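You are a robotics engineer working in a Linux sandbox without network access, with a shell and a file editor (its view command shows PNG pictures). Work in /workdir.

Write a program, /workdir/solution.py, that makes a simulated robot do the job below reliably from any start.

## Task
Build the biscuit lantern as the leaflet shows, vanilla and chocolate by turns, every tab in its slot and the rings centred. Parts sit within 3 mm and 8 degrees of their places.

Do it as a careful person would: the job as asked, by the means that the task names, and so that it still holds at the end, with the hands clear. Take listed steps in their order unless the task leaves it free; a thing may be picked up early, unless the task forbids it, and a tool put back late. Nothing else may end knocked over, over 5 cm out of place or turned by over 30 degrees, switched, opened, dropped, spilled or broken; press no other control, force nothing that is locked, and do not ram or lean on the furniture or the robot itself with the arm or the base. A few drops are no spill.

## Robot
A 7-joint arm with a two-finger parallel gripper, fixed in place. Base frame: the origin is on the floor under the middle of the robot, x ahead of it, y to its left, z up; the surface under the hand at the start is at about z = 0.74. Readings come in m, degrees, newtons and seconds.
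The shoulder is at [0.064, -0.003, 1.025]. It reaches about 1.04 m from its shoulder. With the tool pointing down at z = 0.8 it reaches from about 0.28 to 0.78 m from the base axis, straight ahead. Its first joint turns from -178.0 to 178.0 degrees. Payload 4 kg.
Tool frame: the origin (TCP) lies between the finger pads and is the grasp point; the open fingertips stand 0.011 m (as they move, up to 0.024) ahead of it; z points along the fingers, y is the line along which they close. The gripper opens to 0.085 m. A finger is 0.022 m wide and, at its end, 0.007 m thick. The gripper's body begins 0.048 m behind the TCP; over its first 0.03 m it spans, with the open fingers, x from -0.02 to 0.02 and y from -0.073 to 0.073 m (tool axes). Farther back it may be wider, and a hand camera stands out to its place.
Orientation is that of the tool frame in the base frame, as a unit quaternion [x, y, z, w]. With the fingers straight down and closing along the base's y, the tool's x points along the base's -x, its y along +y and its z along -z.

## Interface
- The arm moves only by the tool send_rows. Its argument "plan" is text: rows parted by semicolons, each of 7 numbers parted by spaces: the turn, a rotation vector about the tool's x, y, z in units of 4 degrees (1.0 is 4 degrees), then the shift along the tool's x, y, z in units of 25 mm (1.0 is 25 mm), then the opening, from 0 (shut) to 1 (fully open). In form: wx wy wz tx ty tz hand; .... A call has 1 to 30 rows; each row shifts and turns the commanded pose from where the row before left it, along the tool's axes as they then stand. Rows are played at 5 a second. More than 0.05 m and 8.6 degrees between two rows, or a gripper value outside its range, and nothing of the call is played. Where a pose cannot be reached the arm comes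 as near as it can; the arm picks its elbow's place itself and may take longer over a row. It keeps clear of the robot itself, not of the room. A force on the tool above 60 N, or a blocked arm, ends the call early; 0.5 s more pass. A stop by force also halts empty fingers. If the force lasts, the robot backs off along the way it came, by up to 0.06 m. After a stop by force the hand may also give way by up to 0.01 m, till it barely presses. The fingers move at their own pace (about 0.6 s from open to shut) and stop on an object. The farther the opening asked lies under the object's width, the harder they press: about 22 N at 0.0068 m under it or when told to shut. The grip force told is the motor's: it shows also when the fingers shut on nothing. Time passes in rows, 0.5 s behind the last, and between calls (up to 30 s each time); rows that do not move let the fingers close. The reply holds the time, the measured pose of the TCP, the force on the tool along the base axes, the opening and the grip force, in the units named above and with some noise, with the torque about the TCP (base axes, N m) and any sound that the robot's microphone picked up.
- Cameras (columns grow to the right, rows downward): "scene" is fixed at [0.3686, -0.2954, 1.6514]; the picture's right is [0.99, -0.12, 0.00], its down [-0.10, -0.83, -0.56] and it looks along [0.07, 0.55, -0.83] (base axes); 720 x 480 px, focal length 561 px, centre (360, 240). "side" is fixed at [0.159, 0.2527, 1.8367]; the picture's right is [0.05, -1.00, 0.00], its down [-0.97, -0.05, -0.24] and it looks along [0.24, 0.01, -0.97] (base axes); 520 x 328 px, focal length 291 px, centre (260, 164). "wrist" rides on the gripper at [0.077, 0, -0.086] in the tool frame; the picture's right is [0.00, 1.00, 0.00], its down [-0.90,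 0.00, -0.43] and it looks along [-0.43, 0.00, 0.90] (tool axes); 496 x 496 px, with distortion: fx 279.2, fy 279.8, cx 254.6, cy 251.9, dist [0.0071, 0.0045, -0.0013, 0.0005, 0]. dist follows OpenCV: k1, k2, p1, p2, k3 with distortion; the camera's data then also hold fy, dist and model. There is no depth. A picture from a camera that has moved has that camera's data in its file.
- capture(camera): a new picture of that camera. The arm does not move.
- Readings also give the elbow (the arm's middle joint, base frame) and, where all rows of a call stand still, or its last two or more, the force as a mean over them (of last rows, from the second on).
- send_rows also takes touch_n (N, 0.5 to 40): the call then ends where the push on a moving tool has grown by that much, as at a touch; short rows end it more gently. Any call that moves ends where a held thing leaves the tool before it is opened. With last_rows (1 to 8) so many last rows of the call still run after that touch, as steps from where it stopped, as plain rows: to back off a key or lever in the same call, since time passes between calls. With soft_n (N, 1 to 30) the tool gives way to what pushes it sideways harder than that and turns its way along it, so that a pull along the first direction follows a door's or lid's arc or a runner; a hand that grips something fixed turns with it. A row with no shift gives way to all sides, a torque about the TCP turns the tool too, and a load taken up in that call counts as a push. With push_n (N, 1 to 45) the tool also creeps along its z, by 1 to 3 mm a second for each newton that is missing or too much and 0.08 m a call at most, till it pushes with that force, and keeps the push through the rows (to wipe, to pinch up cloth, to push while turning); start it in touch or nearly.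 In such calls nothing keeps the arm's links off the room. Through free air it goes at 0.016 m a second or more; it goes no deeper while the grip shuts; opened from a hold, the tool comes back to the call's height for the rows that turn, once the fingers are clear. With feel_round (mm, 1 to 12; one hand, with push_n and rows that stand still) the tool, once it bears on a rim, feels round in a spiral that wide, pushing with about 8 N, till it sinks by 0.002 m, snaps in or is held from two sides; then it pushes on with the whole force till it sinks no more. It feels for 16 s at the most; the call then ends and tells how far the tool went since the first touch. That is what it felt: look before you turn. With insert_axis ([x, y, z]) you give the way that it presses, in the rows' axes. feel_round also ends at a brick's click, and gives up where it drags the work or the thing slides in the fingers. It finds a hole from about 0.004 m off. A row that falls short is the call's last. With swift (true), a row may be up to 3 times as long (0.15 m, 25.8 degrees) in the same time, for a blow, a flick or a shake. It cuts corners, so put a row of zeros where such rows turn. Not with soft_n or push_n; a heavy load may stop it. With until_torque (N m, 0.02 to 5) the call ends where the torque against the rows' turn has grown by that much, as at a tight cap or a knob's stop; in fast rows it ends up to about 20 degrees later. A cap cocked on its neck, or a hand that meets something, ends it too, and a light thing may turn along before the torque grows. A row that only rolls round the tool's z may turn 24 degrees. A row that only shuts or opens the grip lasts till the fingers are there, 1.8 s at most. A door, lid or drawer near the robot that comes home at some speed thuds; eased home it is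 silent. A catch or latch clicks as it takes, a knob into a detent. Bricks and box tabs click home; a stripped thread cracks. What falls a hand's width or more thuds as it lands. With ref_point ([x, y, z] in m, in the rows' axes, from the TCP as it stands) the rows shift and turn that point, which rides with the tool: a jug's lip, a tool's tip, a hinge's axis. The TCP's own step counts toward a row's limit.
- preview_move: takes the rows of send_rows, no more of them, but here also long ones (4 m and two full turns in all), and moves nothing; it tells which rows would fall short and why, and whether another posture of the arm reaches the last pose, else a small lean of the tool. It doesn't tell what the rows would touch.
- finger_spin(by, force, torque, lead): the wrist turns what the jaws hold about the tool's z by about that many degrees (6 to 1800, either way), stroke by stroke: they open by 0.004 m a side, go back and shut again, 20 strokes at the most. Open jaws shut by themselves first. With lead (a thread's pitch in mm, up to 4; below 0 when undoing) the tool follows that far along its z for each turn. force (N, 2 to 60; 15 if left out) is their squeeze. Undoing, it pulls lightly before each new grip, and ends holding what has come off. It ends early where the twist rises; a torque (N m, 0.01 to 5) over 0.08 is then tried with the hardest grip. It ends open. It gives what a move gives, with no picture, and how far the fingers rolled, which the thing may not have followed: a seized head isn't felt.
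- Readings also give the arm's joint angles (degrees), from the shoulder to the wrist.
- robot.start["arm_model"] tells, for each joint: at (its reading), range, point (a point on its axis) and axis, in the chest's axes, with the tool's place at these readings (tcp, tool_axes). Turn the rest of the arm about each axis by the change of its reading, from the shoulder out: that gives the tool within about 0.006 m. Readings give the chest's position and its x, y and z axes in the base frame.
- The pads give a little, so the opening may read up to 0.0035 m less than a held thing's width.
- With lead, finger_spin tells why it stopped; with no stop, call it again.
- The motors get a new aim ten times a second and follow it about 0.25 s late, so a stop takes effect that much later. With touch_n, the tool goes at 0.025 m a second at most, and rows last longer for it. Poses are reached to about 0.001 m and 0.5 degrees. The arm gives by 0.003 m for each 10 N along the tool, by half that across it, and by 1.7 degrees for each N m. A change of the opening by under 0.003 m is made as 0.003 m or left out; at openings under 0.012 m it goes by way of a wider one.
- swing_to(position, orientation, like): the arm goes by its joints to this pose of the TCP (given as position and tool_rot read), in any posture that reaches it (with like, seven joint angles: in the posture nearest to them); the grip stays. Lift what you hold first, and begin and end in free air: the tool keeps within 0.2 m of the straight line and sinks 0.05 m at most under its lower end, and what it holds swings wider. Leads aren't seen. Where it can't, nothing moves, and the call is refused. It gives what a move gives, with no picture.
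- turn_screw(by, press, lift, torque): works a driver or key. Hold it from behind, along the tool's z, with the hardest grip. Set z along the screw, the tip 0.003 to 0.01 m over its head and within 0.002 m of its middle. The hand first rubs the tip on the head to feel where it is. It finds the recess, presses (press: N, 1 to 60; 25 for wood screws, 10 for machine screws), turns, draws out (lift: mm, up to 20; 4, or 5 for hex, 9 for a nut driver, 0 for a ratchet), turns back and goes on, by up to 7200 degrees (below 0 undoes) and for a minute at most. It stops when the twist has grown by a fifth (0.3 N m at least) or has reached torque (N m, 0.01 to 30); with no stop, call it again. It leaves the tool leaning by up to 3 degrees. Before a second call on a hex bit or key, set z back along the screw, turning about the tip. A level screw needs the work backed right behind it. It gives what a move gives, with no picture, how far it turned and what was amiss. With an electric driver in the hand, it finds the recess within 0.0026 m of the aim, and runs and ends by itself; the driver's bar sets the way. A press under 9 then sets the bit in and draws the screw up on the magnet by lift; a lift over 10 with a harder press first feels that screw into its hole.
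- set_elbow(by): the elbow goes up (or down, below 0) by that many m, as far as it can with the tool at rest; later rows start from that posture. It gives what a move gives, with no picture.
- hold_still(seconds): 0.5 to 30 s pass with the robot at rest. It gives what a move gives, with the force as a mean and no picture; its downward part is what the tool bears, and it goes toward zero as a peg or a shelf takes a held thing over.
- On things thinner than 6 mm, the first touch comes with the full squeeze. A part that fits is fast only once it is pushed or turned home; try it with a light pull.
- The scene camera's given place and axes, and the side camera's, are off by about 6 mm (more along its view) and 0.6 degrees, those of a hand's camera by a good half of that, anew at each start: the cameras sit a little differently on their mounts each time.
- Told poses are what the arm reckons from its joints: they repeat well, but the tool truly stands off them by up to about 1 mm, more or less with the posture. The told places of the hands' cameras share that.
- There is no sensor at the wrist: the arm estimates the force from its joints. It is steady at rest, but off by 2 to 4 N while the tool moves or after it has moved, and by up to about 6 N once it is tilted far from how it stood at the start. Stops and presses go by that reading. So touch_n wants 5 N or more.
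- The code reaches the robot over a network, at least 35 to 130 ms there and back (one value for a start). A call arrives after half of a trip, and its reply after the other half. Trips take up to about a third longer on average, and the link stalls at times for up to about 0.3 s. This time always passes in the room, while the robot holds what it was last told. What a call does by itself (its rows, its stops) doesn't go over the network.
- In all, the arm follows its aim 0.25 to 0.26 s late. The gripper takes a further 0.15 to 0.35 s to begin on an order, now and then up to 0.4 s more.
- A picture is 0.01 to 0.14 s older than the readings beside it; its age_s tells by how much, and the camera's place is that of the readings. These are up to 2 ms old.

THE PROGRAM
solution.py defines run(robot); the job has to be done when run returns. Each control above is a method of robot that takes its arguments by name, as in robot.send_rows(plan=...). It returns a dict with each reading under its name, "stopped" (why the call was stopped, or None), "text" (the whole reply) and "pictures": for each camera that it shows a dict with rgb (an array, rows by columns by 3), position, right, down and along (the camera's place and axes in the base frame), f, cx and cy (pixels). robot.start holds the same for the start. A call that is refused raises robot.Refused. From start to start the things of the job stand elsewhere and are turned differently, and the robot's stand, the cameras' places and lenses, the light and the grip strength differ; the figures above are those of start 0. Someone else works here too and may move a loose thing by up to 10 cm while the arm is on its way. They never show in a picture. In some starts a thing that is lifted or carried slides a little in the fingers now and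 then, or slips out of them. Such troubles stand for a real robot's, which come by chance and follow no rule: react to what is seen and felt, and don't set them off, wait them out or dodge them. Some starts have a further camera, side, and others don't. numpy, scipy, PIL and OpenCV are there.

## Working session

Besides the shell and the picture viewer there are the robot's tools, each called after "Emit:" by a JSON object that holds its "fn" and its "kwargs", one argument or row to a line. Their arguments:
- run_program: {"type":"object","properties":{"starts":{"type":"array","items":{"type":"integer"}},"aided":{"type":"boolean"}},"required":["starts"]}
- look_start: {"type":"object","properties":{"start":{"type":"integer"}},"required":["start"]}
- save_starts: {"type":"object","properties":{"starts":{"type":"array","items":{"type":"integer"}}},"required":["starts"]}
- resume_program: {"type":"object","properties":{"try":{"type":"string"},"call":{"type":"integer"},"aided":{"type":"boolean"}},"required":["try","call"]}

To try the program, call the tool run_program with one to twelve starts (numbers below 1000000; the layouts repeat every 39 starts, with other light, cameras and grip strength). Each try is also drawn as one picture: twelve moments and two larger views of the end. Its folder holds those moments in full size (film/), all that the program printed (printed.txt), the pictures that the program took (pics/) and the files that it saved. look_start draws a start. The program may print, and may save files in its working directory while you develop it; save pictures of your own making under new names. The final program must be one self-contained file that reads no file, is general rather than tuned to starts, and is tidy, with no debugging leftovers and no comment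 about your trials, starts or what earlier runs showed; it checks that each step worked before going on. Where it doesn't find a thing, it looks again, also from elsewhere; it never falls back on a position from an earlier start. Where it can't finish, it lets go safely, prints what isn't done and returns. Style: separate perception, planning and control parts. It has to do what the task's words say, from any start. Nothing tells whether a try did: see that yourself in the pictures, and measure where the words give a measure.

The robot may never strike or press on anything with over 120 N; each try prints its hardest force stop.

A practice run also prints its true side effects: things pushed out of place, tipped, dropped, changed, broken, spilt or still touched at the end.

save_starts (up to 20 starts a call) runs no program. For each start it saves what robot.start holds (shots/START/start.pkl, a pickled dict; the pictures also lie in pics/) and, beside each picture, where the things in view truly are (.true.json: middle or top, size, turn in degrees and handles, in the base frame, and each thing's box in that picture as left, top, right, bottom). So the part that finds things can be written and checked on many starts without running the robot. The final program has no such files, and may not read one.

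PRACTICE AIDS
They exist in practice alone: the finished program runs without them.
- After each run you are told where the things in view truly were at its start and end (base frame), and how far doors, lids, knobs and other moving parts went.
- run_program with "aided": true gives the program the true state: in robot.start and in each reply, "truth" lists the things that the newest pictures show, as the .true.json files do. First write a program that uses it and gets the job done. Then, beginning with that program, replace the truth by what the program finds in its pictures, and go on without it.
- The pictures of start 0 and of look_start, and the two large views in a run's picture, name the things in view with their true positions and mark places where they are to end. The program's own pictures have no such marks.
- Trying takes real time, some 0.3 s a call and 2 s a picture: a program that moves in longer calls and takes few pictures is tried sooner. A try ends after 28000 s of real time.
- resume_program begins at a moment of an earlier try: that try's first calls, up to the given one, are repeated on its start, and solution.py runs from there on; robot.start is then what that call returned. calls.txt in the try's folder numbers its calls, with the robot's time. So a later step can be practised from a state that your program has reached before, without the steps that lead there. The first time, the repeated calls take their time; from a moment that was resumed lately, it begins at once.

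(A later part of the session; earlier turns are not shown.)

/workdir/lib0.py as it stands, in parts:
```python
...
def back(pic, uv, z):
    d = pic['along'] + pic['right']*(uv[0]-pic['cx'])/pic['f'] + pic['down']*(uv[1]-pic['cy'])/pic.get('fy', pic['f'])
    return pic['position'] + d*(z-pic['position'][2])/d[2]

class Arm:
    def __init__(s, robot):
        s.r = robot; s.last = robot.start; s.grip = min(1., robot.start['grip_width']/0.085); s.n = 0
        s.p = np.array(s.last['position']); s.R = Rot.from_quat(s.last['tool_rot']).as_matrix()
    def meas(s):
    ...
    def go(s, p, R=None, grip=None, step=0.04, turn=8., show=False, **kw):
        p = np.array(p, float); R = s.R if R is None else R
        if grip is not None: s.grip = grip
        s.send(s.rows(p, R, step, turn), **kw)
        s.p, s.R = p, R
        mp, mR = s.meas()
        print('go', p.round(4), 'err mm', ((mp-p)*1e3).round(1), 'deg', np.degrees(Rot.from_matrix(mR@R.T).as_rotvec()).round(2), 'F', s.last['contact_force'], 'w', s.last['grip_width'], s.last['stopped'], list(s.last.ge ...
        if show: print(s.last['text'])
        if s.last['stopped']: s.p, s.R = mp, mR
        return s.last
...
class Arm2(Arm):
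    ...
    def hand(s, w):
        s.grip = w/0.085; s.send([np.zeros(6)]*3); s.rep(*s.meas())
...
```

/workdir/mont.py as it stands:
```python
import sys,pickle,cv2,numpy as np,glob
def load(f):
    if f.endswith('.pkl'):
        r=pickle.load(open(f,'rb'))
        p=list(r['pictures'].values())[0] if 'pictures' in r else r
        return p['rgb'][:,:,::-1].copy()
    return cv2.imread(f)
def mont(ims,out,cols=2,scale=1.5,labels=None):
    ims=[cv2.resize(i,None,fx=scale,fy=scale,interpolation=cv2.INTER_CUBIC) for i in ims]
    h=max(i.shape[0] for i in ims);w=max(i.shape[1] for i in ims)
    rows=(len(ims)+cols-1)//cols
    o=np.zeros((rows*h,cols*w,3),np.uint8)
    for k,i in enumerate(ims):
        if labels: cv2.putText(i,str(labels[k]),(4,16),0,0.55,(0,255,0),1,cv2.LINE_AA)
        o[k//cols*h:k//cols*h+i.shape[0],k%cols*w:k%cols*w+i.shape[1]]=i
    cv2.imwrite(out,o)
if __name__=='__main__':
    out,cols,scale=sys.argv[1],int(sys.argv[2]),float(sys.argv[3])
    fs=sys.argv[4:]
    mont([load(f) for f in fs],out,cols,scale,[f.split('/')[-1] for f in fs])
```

```bash
cd /workdir; python3 - <<'E'
from mont import *
d='runs/007_start8/'
a=[load(d+'cap_%03d.pkl'%i) for i in (2,4,5,6)]
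mont(a,'v/a.png',2,1.15)
d='runs/006_start8/'
mont([load(d+'cap_%03d.pkl'%i) for i in (2,4,5)],'v/b.png',3,1.1)
E
```

```text
(no output)
```

View /workdir/v/a.png

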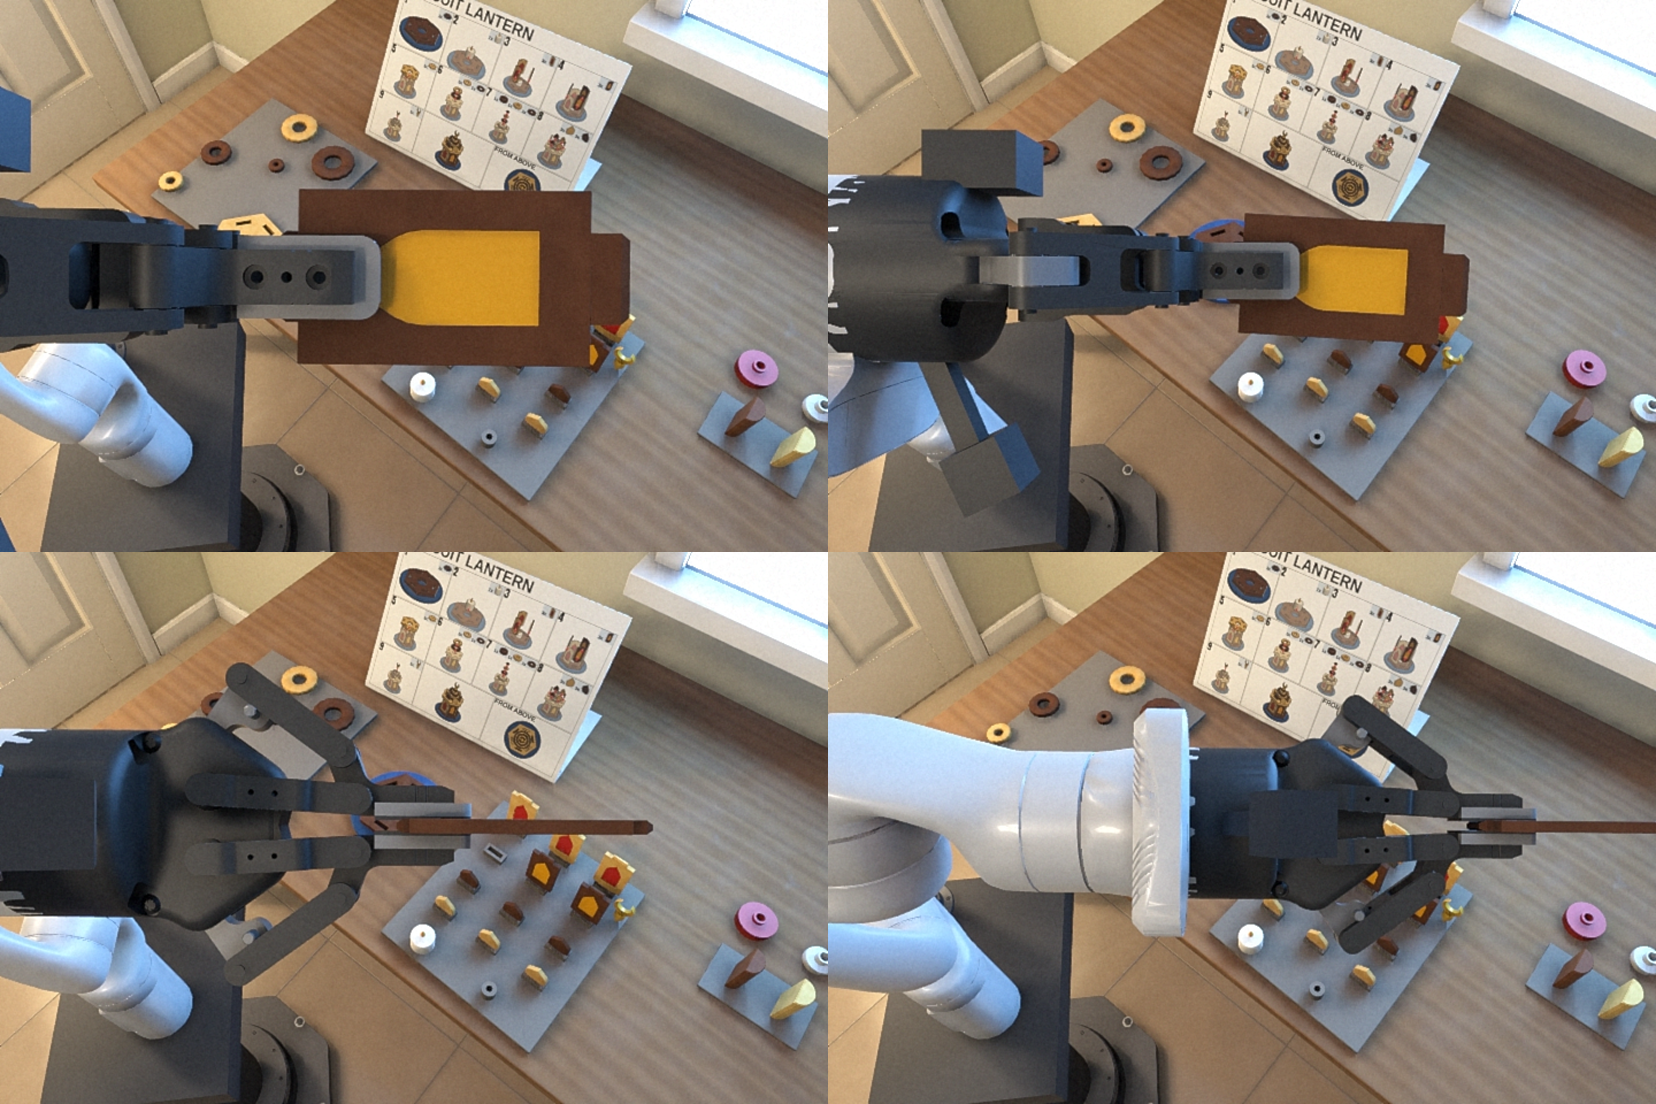

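View /workdir/v/b.png

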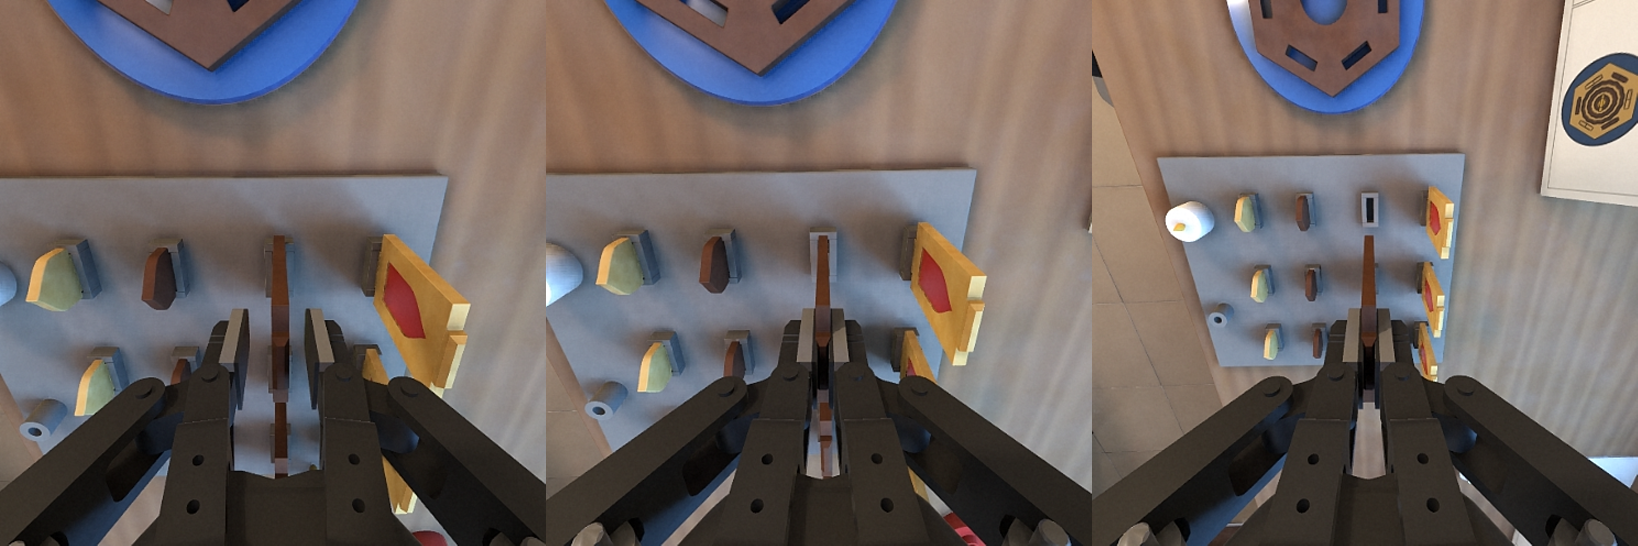

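```bash
cd /workdir; python3 - <<'E'
from mont import *
from lib0 import *
d='runs/007_start8/'
def rect(n,axes,plane,rng,s=6,off=(0,0)):
    r=pickle.load(open(d+'cap_%03d.pkl'%n,'rb'));p=r['pictures']['scene'];st=r['state']
    R=Rot.from_quat(st['tool_rot']).as_matrix();t=np.array(st['position'])
    a=np.arange(rng[0],rng[1],1/s);b=np.arange(rng[2],rng[3],1/s)
    A,B=np.meshgrid(a,b);P=np.zeros(A.shape+(3,));P[...,2]=A+off[0];P[...,axes]=B+off[1];P[...,1-axes]=plane
    W=P/1e3@R.T+t-p['position'];z=W@p['along']
    im=cv2.remap(p['rgb'][:,:,::-1],(W@p['right']/z*p['f']+p['cx']-.5).astype('f'),(W@p['down']/z*p['f']+p['cy']-.5).astype('f'),cv2.INTER_CUBIC)
    im=np.ascontiguousarray((255*(im/255.)**0.7).astype(np.uint8))
    for v in range(int(np.ceil(rng[0]/10))*10,rng[1],10):
        x=int((v-rng[0])*s);im[::4,x]=(0,255,0);cv2.putText(im,str(v),(x+2,12),0,.4,(0,255,255))
    for v in range(int(np.ceil(rng[2]/10))*10,rng[3],10):
        y=int((v-rng[2])*s);im[y,::4]=(0,255,0);cv2.putText(im,str(v),(2,y+12),0,.4,(0,255,255))
    return im
a=rect(2,0,-3.5,(-20,110,-35,35),12)
b=rect(5,1,-11,(-20,110,-25,25),12)
cv2.imwrite('v/a.png',np.vstack([a,b]))
a=rect(5,1,-11,(-140,40,-80,80),4)
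b=rect(4,0,-10,(-140,40,-80,110),4)
cv2.imwrite('v/b.png',np.hstack([np.vstack([a,np.zeros((120,720,3),np.uint8)]),b]))
E
```

```text
(no output)
```

View /workdir/v/a.png

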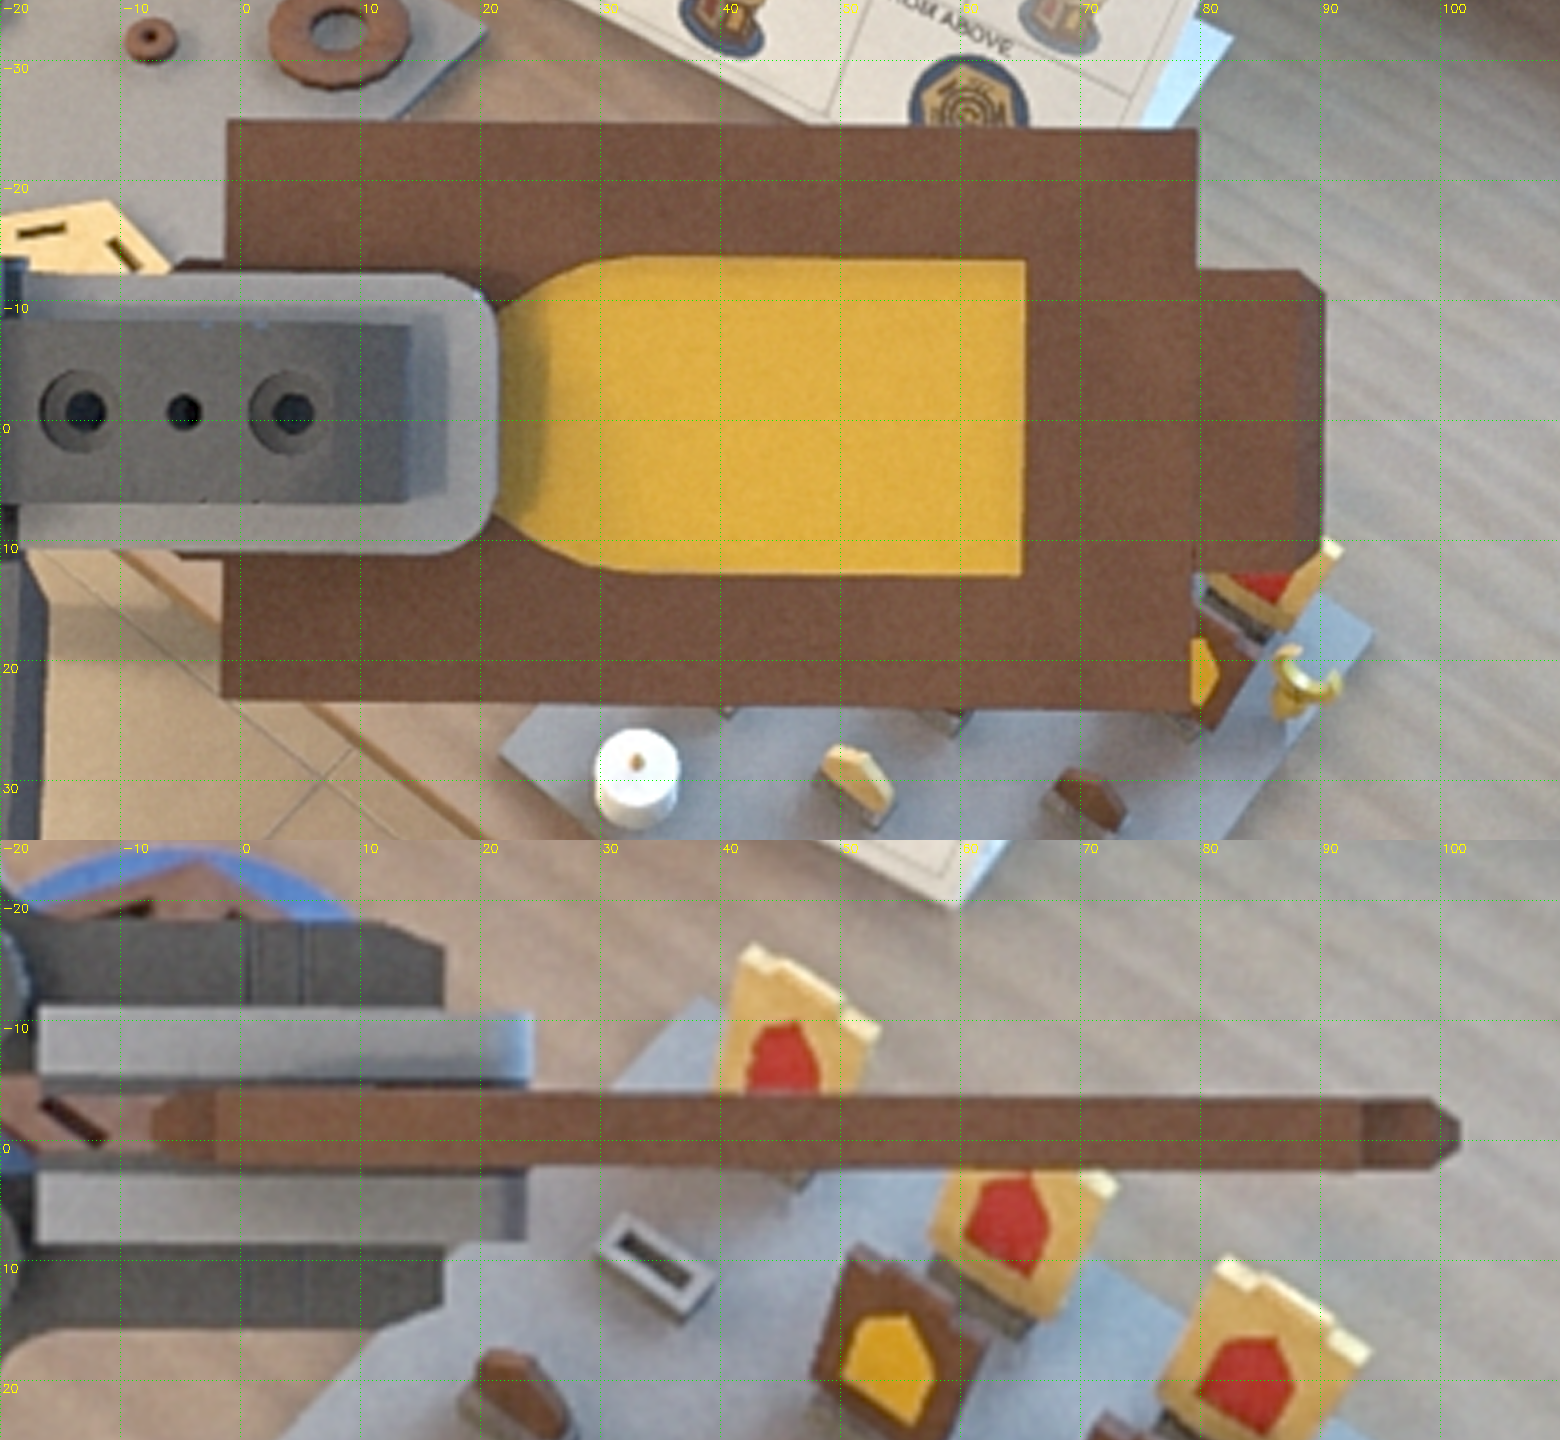

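View /workdir/v/b.png

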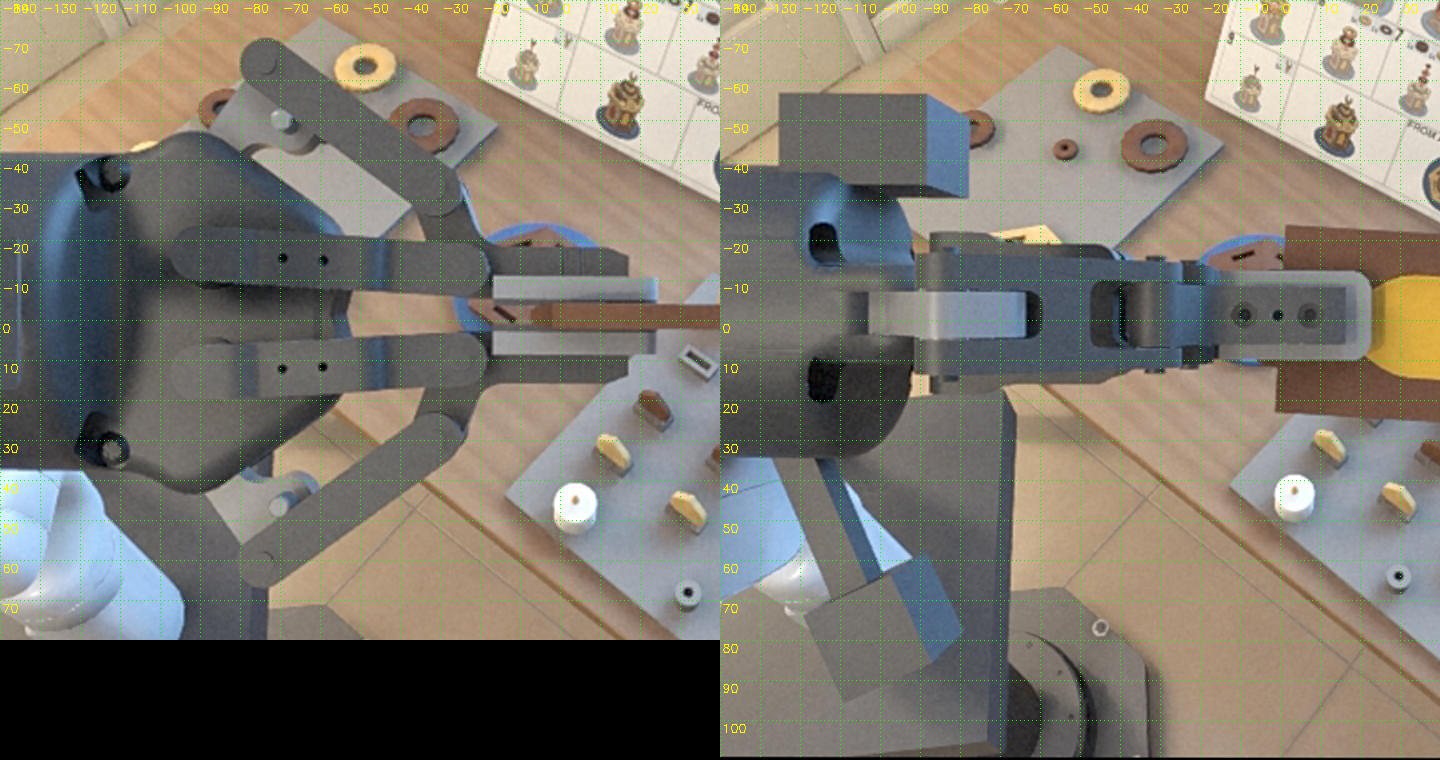

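```bash
mkdir -p /workdir/src; cd /workdir; cat > src/a_geometry.py <<'E'
"""Builds the biscuit lantern: candle, windows, roof, rings, leaves and finial, in the leaflet's order.

Parts of this file: geometry, shapes, perception, planning, control, and the job itself.
Lengths are in metres and angles in degrees unless said otherwise; poses are 4 x 4 matrices.
"""
import itertools

import cv2
import numpy as np
from scipy.spatial import ConvexHull
from scipy.spatial.transform import Rotation

# ======================================================================================================================
# Geometry
# ======================================================================================================================

MM = 0.001
UP = np.array([0.0, 0.0, 1.0])


def unit(v):
    v = np.asarray(v, float)
    return v / np.maximum(np.linalg.norm(v, axis=-1, keepdims=True), 1e-12)


def wrap(angle, period=360.0):
    return (angle + period / 2) % period - period / 2


def heading(angle):
    return np.array([np.cos(np.radians(angle)), np.sin(np.radians(angle)), 0.0])


def bearing(v):
    return float(np.degrees(np.arctan2(v[1], v[0])))


def angle_between(a, b):
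    return float(np.degrees(np.arccos(np.clip(unit(a) @ unit(b), -1, 1))))


def frame(position=(0, 0, 0), axes=None):
    pose = np.eye(4)
    pose[:3, 3] = position
    if axes is not None:
        pose[:3, :3] = axes
    return pose


def shift(x=0.0, y=0.0, z=0.0):
    return frame((x, y, z))


def turn(x=0.0, y=0.0, z=0.0):
    """The pose that turns by the rotation vector (x, y, z)."""
    return frame(axes=cv2.Rodrigues(np.radians([float(x), float(y), float(z)]))[0])


def turn_of(pose):
    return Rotation.from_matrix(pose[:3, :3]).as_rotvec(degrees=True)


def inverse(pose):
    return frame(-pose[:3, :3].T @ pose[:3, 3], pose[:3, :3].T)


def carry(pose, points):
    return np.asarray(points, float) @ pose[:3, :3].T + pose[:3, 3]


def raised(pose, height):
    return shift(z=height) @ pose


def nudged(pose, change):
    """The pose shifted by change[:3] and turned about its own origin by change[3:], both in the outer axes."""
    return frame(pose[:3, 3] + change[:3], turn(*change[3:6])[:3, :3] @ pose[:3, :3])


def difference(pose, other):
    """The change that nudges `other` into `pose`."""
    return np.r_[pose[:3, 3] - other[:3, 3], turn_of(frame(axes=pose[:3, :3] @ other[:3, :3].T))]


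def distance(pose, other):
    return float(np.linalg.norm(pose[:3, 3] - other[:3, 3]))


def tilt_of(pose):
    return angle_between(pose[:3, 2], UP)


def turn_onto(a, b):
    """The shortest turn that takes direction a to direction b."""
    axis = np.cross(a, b)
    if np.linalg.norm(axis) < 1e-9:
        axis = np.cross(a, [0.6, 0.8, 0.0] if abs(a[2]) > 0.5 else UP)
    return turn(*(unit(axis) * angle_between(a, b)))


def levelled(pose):
    """The same pose with its z axis set upright."""
    return frame(pose[:3, 3], turn_onto(pose[:3, 2], UP)[:3, :3] @ pose[:3, :3])


E
cat > src/b_solids.py <<'E'
# ======================================================================================================================
# Shapes
# ======================================================================================================================

class Solid:
    """A lump with flat faces. A face is a list of loops: its outline, anticlockwise from outside, then its holes."""

    def __init__(self, faces, spacing=1.5 * MM):
        self.faces = [[np.asarray(loop, float) for loop in face] for face in faces]
        self.normals = unit([np.cross(f[0], np.roll(f[0], -1, 0)).sum(0) for f in self.faces])
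        self.corners = np.unique(np.vstack([f[0] for f in self.faces]).round(6), axis=0)
        self.planes = np.unique(ConvexHull(self.corners).equations.round(6), axis=0)
        edges = {}
        for face, normal in zip(self.faces, self.normals):
            for loop in face:
                for a, b in zip(loop, np.roll(loop, -1, 0)):
                    key = tuple(sorted((tuple(a.round(6) + 0.0), tuple(b.round(6) + 0.0))))
                    edges.setdefault(key, []).append((a, b, normal))
        marks = []
        for sides in edges.values():
            if len(sides) == 2 and sides[0][2] @ sides[1][2] < 0.9995:
                (a, b, left), (_, _, right) = sides
                count = max(1, round(np.linalg.norm(b - a) / spacing))
                marks += [np.r_[a + (b - a) * (k + 0.5) / count, unit(b - a), left, right] for k in range(count)]
        self.marks = np.array(marks)

    def moved(self, pose):
        return Solid([[carry(pose, loop) for loop in face] for face in self.faces])


def walls(lower, upper):
    n = len(lower)
    return [[[lower[i], lower[(i + 1) % n], upper[(i + 1) % n], upper[i]]] for i in range(n)]


def at_height(outline, z):
    return np.c_[outline, np.full(len(outline), z)]


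def loft(loops):
    """A solid through a stack of anticlockwise loops."""
    faces = [[loops[0][::-1]], [loops[-1]]]
    for lower, upper in zip(loops, loops[1:]):
        faces += walls(lower, upper)
    return Solid(faces)


def prism(outline, z0, z1, holes=()):
    loops = [np.asarray(outline, float)] + [np.asarray(hole, float)[::-1] for hole in holes]
    faces = [[at_height(loop, z1) for loop in loops], [at_height(loop, z0)[::-1] for loop in loops]]
    for loop in loops:
        faces += walls(at_height(loop, z0), at_height(loop, z1))
    return Solid(faces)


def circle(radius, count=32):
    angles = np.arange(count) * 2 * np.pi / count
    return radius * np.c_[np.cos(angles), np.sin(angles)]


def rectangle(x0, x1, y0, y1):
    return np.array([[x0, y0], [x1, y0], [x1, y1], [x0, y1]], float)


def box(x0, x1, y0, y1, z0, z1):
    return prism(rectangle(x0, x1, y0, y1), z0, z1)


def lathe(profile, count=24):
    """A round solid from (radius, height) pairs, from the foot up."""
    return loft([at_height(circle(radius, count), z) for radius, z in profile])


def slab(outline, thickness):
    """An upright plate: the outline lies in x and z, the thickness along y."""
    return prism(outline, -thickness / 2, thickness / 2).moved(turn(x=90))


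def mirrored(half):
    """A symmetric outline from its right half, given from the foot up."""
    half = np.asarray(half, float)
    return np.vstack([half, (half[half[:, 0] > 0] * [-1, 1])[::-1]])


class Shape:
    """What a kind of thing looks like: its solids and its colour."""

    def __init__(self, solids, colour=None):
        self.solids = solids
        self.colour = colour
        self.marks = np.vstack([solid.marks for solid in solids])
        self.owner = np.concatenate([np.full(len(solid.marks), k) for k, solid in enumerate(solids)])
        self.corners = np.vstack([solid.corners for solid in solids])
        self.middle = (self.corners.min(0) + self.corners.max(0)) / 2
        self.radius = np.linalg.norm(self.corners - self.middle, axis=1).max()

    def gap(self, points):
        """How far points (in the shape's axes) lie outside it, at least."""
        return np.min([(points @ s.planes[:, :3].T + s.planes[:, 3]).max(1) for s in self.solids], 0)

    def hides(self, eye, points, solids=None):
        """Whether the shape stands between the eye and each point (all in the shape's axes)."""
        hidden = np.zeros(len(points), bool)
        for solid in solids or self.solids:
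            normals, offsets = solid.planes[:, :3], solid.planes[:, 3]
            slope = (points - eye) @ normals.T
            cut = -(normals @ eye + offsets) / np.where(np.abs(slope) < 1e-12, 1e-12, slope)
            enter = np.where(slope < 0, cut, 0).max(1)
            leave = np.where(slope >= 0, cut, 0.993).min(1)
            hidden |= enter < np.minimum(leave, 0.993)
        return hidden


E
cat > src/d_vision.py <<'E'
# ======================================================================================================================
# Perception: pictures and model fitting
# ======================================================================================================================

class Camera:
    """Where the hand's camera truly sits, as a correction to its told place."""

    def __init__(self):
        self.correction = np.eye(4)


class View:
    """One picture, with its camera's data and, for the hand's camera, the state of the hand."""

    def __init__(self, picture, camera=None, tool=None, opening=None):
        self.rgb = np.asarray(picture["rgb"], np.float32)
        self.size = np.array(self.rgb.shape[1::-1])
        self.focal = np.array([picture["f"], picture.get("fy", picture["f"])])
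        self.centre = np.array([picture["cx"], picture["cy"]]) - 0.5
        self.lens = np.asarray(picture.get("dist", np.zeros(5)), float)
        axes = np.c_[picture["right"], picture["down"], picture["along"]]
        self.told = frame(picture["position"], Rotation.from_matrix(axes).as_matrix())
        self.camera = camera or Camera()
        self.tool = tool
        self.opening = opening
        self.smooth = cv2.GaussianBlur(self.rgb, (0, 0), 0.6)
        self.colours = {}

    @property
    def pose(self):
        return self.told @ self.camera.correction

    def pixels(self, points):
        """Pixels of points given in the camera's axes."""
        x, y = np.moveaxis(points[..., :2] / np.maximum(points[..., 2:], 0.01), -1, 0)
        k1, k2, p1, p2, k3 = self.lens
        r2 = np.minimum(x * x + y * y, 3.0)
        scale = 1 + r2 * (k1 + r2 * (k2 + r2 * k3))
        u = x * scale + 2 * p1 * x * y + p2 * (r2 + 2 * x * x)
        v = y * scale + 2 * p2 * x * y + p1 * (r2 + 2 * y * y)
        return np.stack([u, v], -1) * self.focal + self.centre

    def project(self, points):
        return self.pixels(carry(inverse(self.pose), points))

    def rays(self, pixels):
        matrix = np.array([[self.focal[0], 0, self.centre[0]], [0, self.focal[1], self.centre[1]], [0, 0, 1]])
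        flat = cv2.undistortPoints(np.asarray(pixels, float).reshape(-1, 1, 2), matrix, self.lens).reshape(-1, 2)
        return unit(np.c_[flat, np.ones(len(flat))] @ self.pose[:3, :3].T)

    def on_level(self, pixels, z):
        """Where the rays of these pixels meet the level z."""
        rays, eye = self.rays(pixels), self.pose[:3, 3]
        return eye + rays * (z - eye[2]) / np.minimum(rays[:, 2:], -1e-3)

    def shows(self, pixels, margin=0):
        return np.all((pixels >= margin) & (pixels <= self.size - 1 - margin), axis=-1)


def sample(image, pixels):
    flat = np.asarray(pixels, np.float32).reshape(-1, 2)
    rows = -(-len(flat) // 1000)
    grid = np.resize(flat, (rows, 1000, 2))
    values = cv2.remap(image, grid, None, cv2.INTER_LINEAR, borderMode=cv2.BORDER_REPLICATE)
    return values.reshape((rows * 1000,) + image.shape[2:])[:len(flat)].reshape(pixels.shape[:-1] + image.shape[2:])


def in_sight(view, points, blockers):
    """Which points (base frame) the view shows past the blockers, a list of (shape, pose)."""
    eye = view.pose[:3, 3]
    local = carry(inverse(view.pose), points)
    seen = (local[:, 2] > 0.02) & view.shows(view.pixels(local), 4)
    rays = unit(points - eye)
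    for shape, pose in blockers:
        middle = carry(pose, shape.middle) - eye
        near = seen & (middle @ middle - (rays @ middle) ** 2 < shape.radius ** 2)
        if near.any():
            back = inverse(pose)
            seen[near] = ~shape.hides(carry(back, eye), carry(back, points[near]))
    return seen


def outline_marks(view, shape, pose, blockers, creases):
    """The shape's edge marks that the view should show: points, directions, and which of them lie on its outline."""
    eye = carry(inverse(pose), view.pose[:3, 3])
    points, along, left, right = np.split(shape.marks, 4, 1)
    towards = unit(eye - points)
    facing = np.c_[(left * towards).sum(1), (right * towards).sum(1)]
    rim = facing[:, 0] * facing[:, 1] < 0
    sharp = (left * right).sum(1) < 0.8
    keep = rim | (sharp & (facing.min(1) > 0.12) & creases)
    keep &= ~sharp | (facing.max(1) > 0.12)
    keep &= np.abs((along * towards).sum(1)) < 0.95
    if len(shape.solids) > 1:
        for k, solid in enumerate(shape.solids):
            others = keep & (shape.owner != k)
            keep[others] = ~shape.hides(eye, points[others], [solid])
    keep[keep] = in_sight(view, carry(pose, points[keep]), blockers)
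    along = along * np.where(facing[:, :1] > 0, 1, -1)
    return points[keep], along[keep], rim[keep]


class Sighting:
    """The edges of one shape in one view: where the model puts them and where the picture has them."""

    def __init__(self, view, shape, pose, blockers, reach, creases=True):
        self.view = view
        self.points, along, self.rim = outline_marks(view, shape, pose, blockers, creases)
        self.count = len(self.points)
        if self.count:
            self._search(shape, pose, along, reach)

    def _search(self, shape, pose, along, reach):
        view, step = self.view, 0.5
        self.expected = view.project(carry(pose, self.points))
        tangent = unit(view.project(carry(pose, self.points + along * 0.1 * MM)) - self.expected)
        self.normal = np.c_[-tangent[:, 1], tangent[:, 0]]
        offsets = np.arange(-reach - 3, reach + 3.01, step)
        line = self.expected[:, None] + offsets[:, None] * self.normal[:, None]
        profile = np.mean([sample(view.smooth, line + side * tangent[:, None]) for side in (-1, 0, 1)], 0)
        contrast = np.linalg.norm(np.gradient(profile, step, axis=1), axis=2)
        merit = np.minimum(contrast / (profile.mean(2) + 30) / 0.08, 4) ** 0.5
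        if shape.colour:
            inside = sample(colour_map(view, shape.colour), line)
            drop = np.roll(inside, 4, 1) - np.roll(inside, -4, 1)
            merit *= np.where(self.rim[:, None], np.clip(0.35 + drop, 0.05, 1), 0.5)
        peak = (contrast >= np.roll(contrast, 1, 1)) & (contrast > np.roll(contrast, -1, 1)) & (contrast > 1.5)
        merit *= peak & (np.abs(offsets) <= reach)
        best = (merit * np.exp(-0.5 * (offsets / (0.7 * reach)) ** 2)).argmax(1).clip(1, len(offsets) - 2)
        rows = np.arange(self.count)
        before, at, after = (contrast[rows, best + k] for k in (-1, 0, 1))
        fine = np.clip(0.5 * (before - after) / np.minimum(before - 2 * at + after, -1e-6), -0.5, 0.5)
        self.offset = offsets[best] + fine * step
        self.weight = np.minimum(merit[rows, best], 1.0)

    def errors(self, placing):
        """How far (px) the found edges lie outside the model's, were the shape at `placing` in the camera's axes."""
        moved = self.view.pixels(carry(placing, self.points)) - self.expected
        return self.offset - (moved * self.normal).sum(1)


class Fit:
    """The result of an alignment: the values found, their spread, and the share of edges that the pictures bear out."""

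    def __init__(self, values, covariance, support, count):
        self.values = values
        self.covariance = covariance
        self.support = support
        self.count = count


def align(subjects, spread, reaches, creases=True, start=None):
    """Finds the values that lay the models' edges on the pictures' edges.

    subjects(values) lists (view, shape, pose, blockers); spread is how far each value may be from zero.
    """
    spread = np.asarray(spread, float)
    values = np.zeros(len(spread)) if start is None else np.array(start, float)

    def placings(at):
        return [inverse(view.pose) @ pose for view, _, pose, _ in subjects(at)]

    covariance, support, count = np.diag(spread ** 2), 0.0, 0
    for reach in reaches:
        sightings = [Sighting(*subject, reach, creases and reach < 5) for subject in subjects(values)]
        used = [k for k, sighting in enumerate(sightings) if sighting.count]
        if not used:
            return Fit(values, covariance, 0.0, 0)

        def errors(at):
            placed = placings(at)
            return np.concatenate([sightings[k].errors(placed[k]) for k in used])

        weight = np.concatenate([sightings[k].weight for k in used])
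        base = errors(values)
        slopes = np.array([(base - errors(values + step)) / 1e-3 for step in np.diag(spread) * 1e-3]).T
        change = np.zeros(len(values))
        for scale in np.geomspace(reach, max(reach / 5, 0.5), 6):
            left = base - slopes @ change
            trust = weight / (1 + (left / scale) ** 2) ** 2 / (4 * max(scale, 0.5) ** 2)
            system = slopes.T @ (slopes * trust[:, None]) + np.eye(len(values))
            change = np.linalg.solve(system, slopes.T @ (trust * base) - values / spread)
        values = values + change * spread
        covariance = np.linalg.inv(system) * np.outer(spread, spread)
        support = float(np.mean((np.abs(errors(values)) < 1.0) & (weight > 0.15)))
        count = len(base)
    return Fit(values, covariance, support, count)


E
cat > dev.py <<'E'
import glob,pickle,sys
for _f in sorted(glob.glob('/workdir/src/*.py')):
    exec(compile(open(_f).read(),_f,'exec'))
from mont import mont,load
np.set_printoptions(precision=3,suppress=True,linewidth=170)
if 'colour_map' not in globals():
    def colour_map(view,c):
        if not view.colours:
            L=np.log(cv2.GaussianBlur(view.rgb,(0,0),1.0)+8);f=L[...,0]-1.8*L[...,1]+0.8*L[...,2]
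            f-=np.median(f[view.rgb.mean(2)>60]);view.colours={'chocolate':np.clip((f-.08)/.1,0,1),'vanilla':np.clip((-f-.08)/.1,0,1)}
        return view.colours[c]
def capview(f,cam=None):
    r=pickle.load(open(f,'rb'));st=r['state'];n,p=list(r['pictures'].items())[0]
    return View(p,cam,frame(st['position'],Rotation.from_quat(st['tool_rot']).as_matrix()),st['grip_width'])
def overlay(view,items,scale=3,crop=True,blockers=(),reach=2,pad=20,gamma=0.75):
    im=cv2.resize((255*(view.rgb[:,:,::-1]/255)**gamma).astype(np.uint8),None,fx=scale,fy=scale,interpolation=cv2.INTER_CUBIC)
    allp=[]
    for shape,pose in items:
        s=Sighting(view,shape,pose,list(blockers),reach)
        if not s.count: continue
        allp.append(s.expected)
        for p,o,w,rim in zip(s.expected,s.offset,s.weight,s.rim):
            q=((p+.5)*scale-.5)
            cv2.circle(im,(int(q[0]*16),int(q[1]*16)),14,(0,255,0) if abs(o)<1 and w>.15 else (255,0,255),-1,cv2.LINE_AA,4)
    if crop and allp:
        p=np.vstack(allp);a=np.maximum((p.min(0)-pad)*scale,0).astype(int);b=((p.max(0)+pad)*scale).astype(int)
        im=im[a[1]:b[1],a[0]:b[0]]
    return im.copy()
E
cat > t_cal.py <<'E'
from dev import *
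cam=Camera()
V=[capview('runs/005_start8/cap_%03d.pkl'%i,cam) for i in range(1,12)]
M=[inverse(v.tool)@v.told for v in V]
print(np.mean([m[:3,3] for m in M],0)*1e3,np.std([m[:3,3] for m in M],0)*1e3,np.mean([m[:3,:3] for m in M],0).round(5).tolist())
def hexshape(a=62,r=48.4,L=27,W=8,hole=19.5,h=14):
    slots=[carry(turn(z=60*k),at_height(rectangle(r-W/2,r+W/2,-L/2,L/2),0))[:,:2]*MM for k in range(6)]
    out=carry(turn(z=30),at_height(circle(a/np.cos(np.pi/6),6),0))[:,:2]*MM
    return Shape([prism(out,-h*MM,0,slots+[circle(hole*MM)])],'chocolate')
S=hexshape()
B0=frame((0.446,0.305,0.764))@turn(z=45)
def subj(x):
    cam.correction=nudged(np.eye(4),x[:6]);B=nudged(B0,x[6:12])
    return [(v,S,B,[]) for v in V]
sp=[.005,.005,.015,.5,.5,.5,.01,.01,.005,.2,.2,5]
x0=np.zeros(12);x0[2]=-0.008
f=align(subj,sp,[14,10,6,4,3,2,2],start=x0)
print(f.values*([1e3]*3+[1]*3+[1e3]*3+[1]*3),np.sqrt(np.diag(f.covariance))*([1e3]*3+[1]*3+[1e3]*3+[1]*3),f.support,f.count)
subj(f.values);B=nudged(B0,f.values[6:12])
mont([overlay(V[i],[(S,B)],2.5) for i in (0,3,6,9)],'v/a.png',2,1)
for v in V:
    g=align(lambda x:[(v,S,nudged(B,x),[])],[.002,.002,.002,.01,.01,1],[3,2,2]);print(g.values*([1e3]*3+[1]*3),round(g.support,2))
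pickle.dump((cam.correction,B),open('cal8.pkl','wb'))
# metric check: rectify top plane
acc=[]
for v in V[:9]:
    g=np.arange(-80,80,0.125)*MM;X,Y=np.meshgrid(g,g);P=carry(B,np.stack([X,Y,0*X],-1));acc.append(sample(v.rgb,v.project(P)))
im=np.median(acc,0);cv2.imwrite('v/b.png',im[:,:,::-1]);pickle.dump(im,open('rect.pkl','wb'))
E
python3 t_cal.py
```

```text
[ 76.882   0.01  -86.175] [0.276 0.419 0.236] [[-0.00053, -0.90267, -0.43033], [1.0, -0.00037, -0.00044], [0.00024, -0.43033, 0.90267]]
[ 0.596 -1.074 -8.731 -0.354  0.386  0.018 -7.301 -7.66   0.131  0.11  -0.054  0.107] [0.159 0.114 0.083 0.032 0.047 0.135 0.029 0.028 0.072 0.05  0.053 0.143] 0.7306855277475517 9190
[-0.044 -0.053 -0.045 -0.     0.    -0.062] 0.74
[-0.167  0.224 -0.016 -0.    -0.     0.018] 0.68
[-0.167  0.02  -0.108  0.    -0.001 -0.036] 0.72
[ 0.02  -0.132  0.074  0.    -0.     0.07 ] 0.7
[0.18  0.127 0.042 0.    0.001 0.038] 0.71
[-0.363 -0.261 -0.095  0.     0.001  0.011] 0.77
[ 0.523  0.269  1.001  0.    -0.    -0.019] 0.9
[-0.102  0.151  0.098  0.    -0.     0.05 ] 0.9
[-0.022 -0.137 -0.083  0.    -0.     0.011] 0.91
[ 0.052  0.09  -0.138 -0.     0.    -0.086] 0.64
[-0.261 -0.317 -0.619 -0.     0.    -0.058] 0.8[ WARN:0@3.978] global loadsave.cpp:1063 imwrite_ Unsupported depth image for selected encoder is fallbacked to CV_8U.
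```

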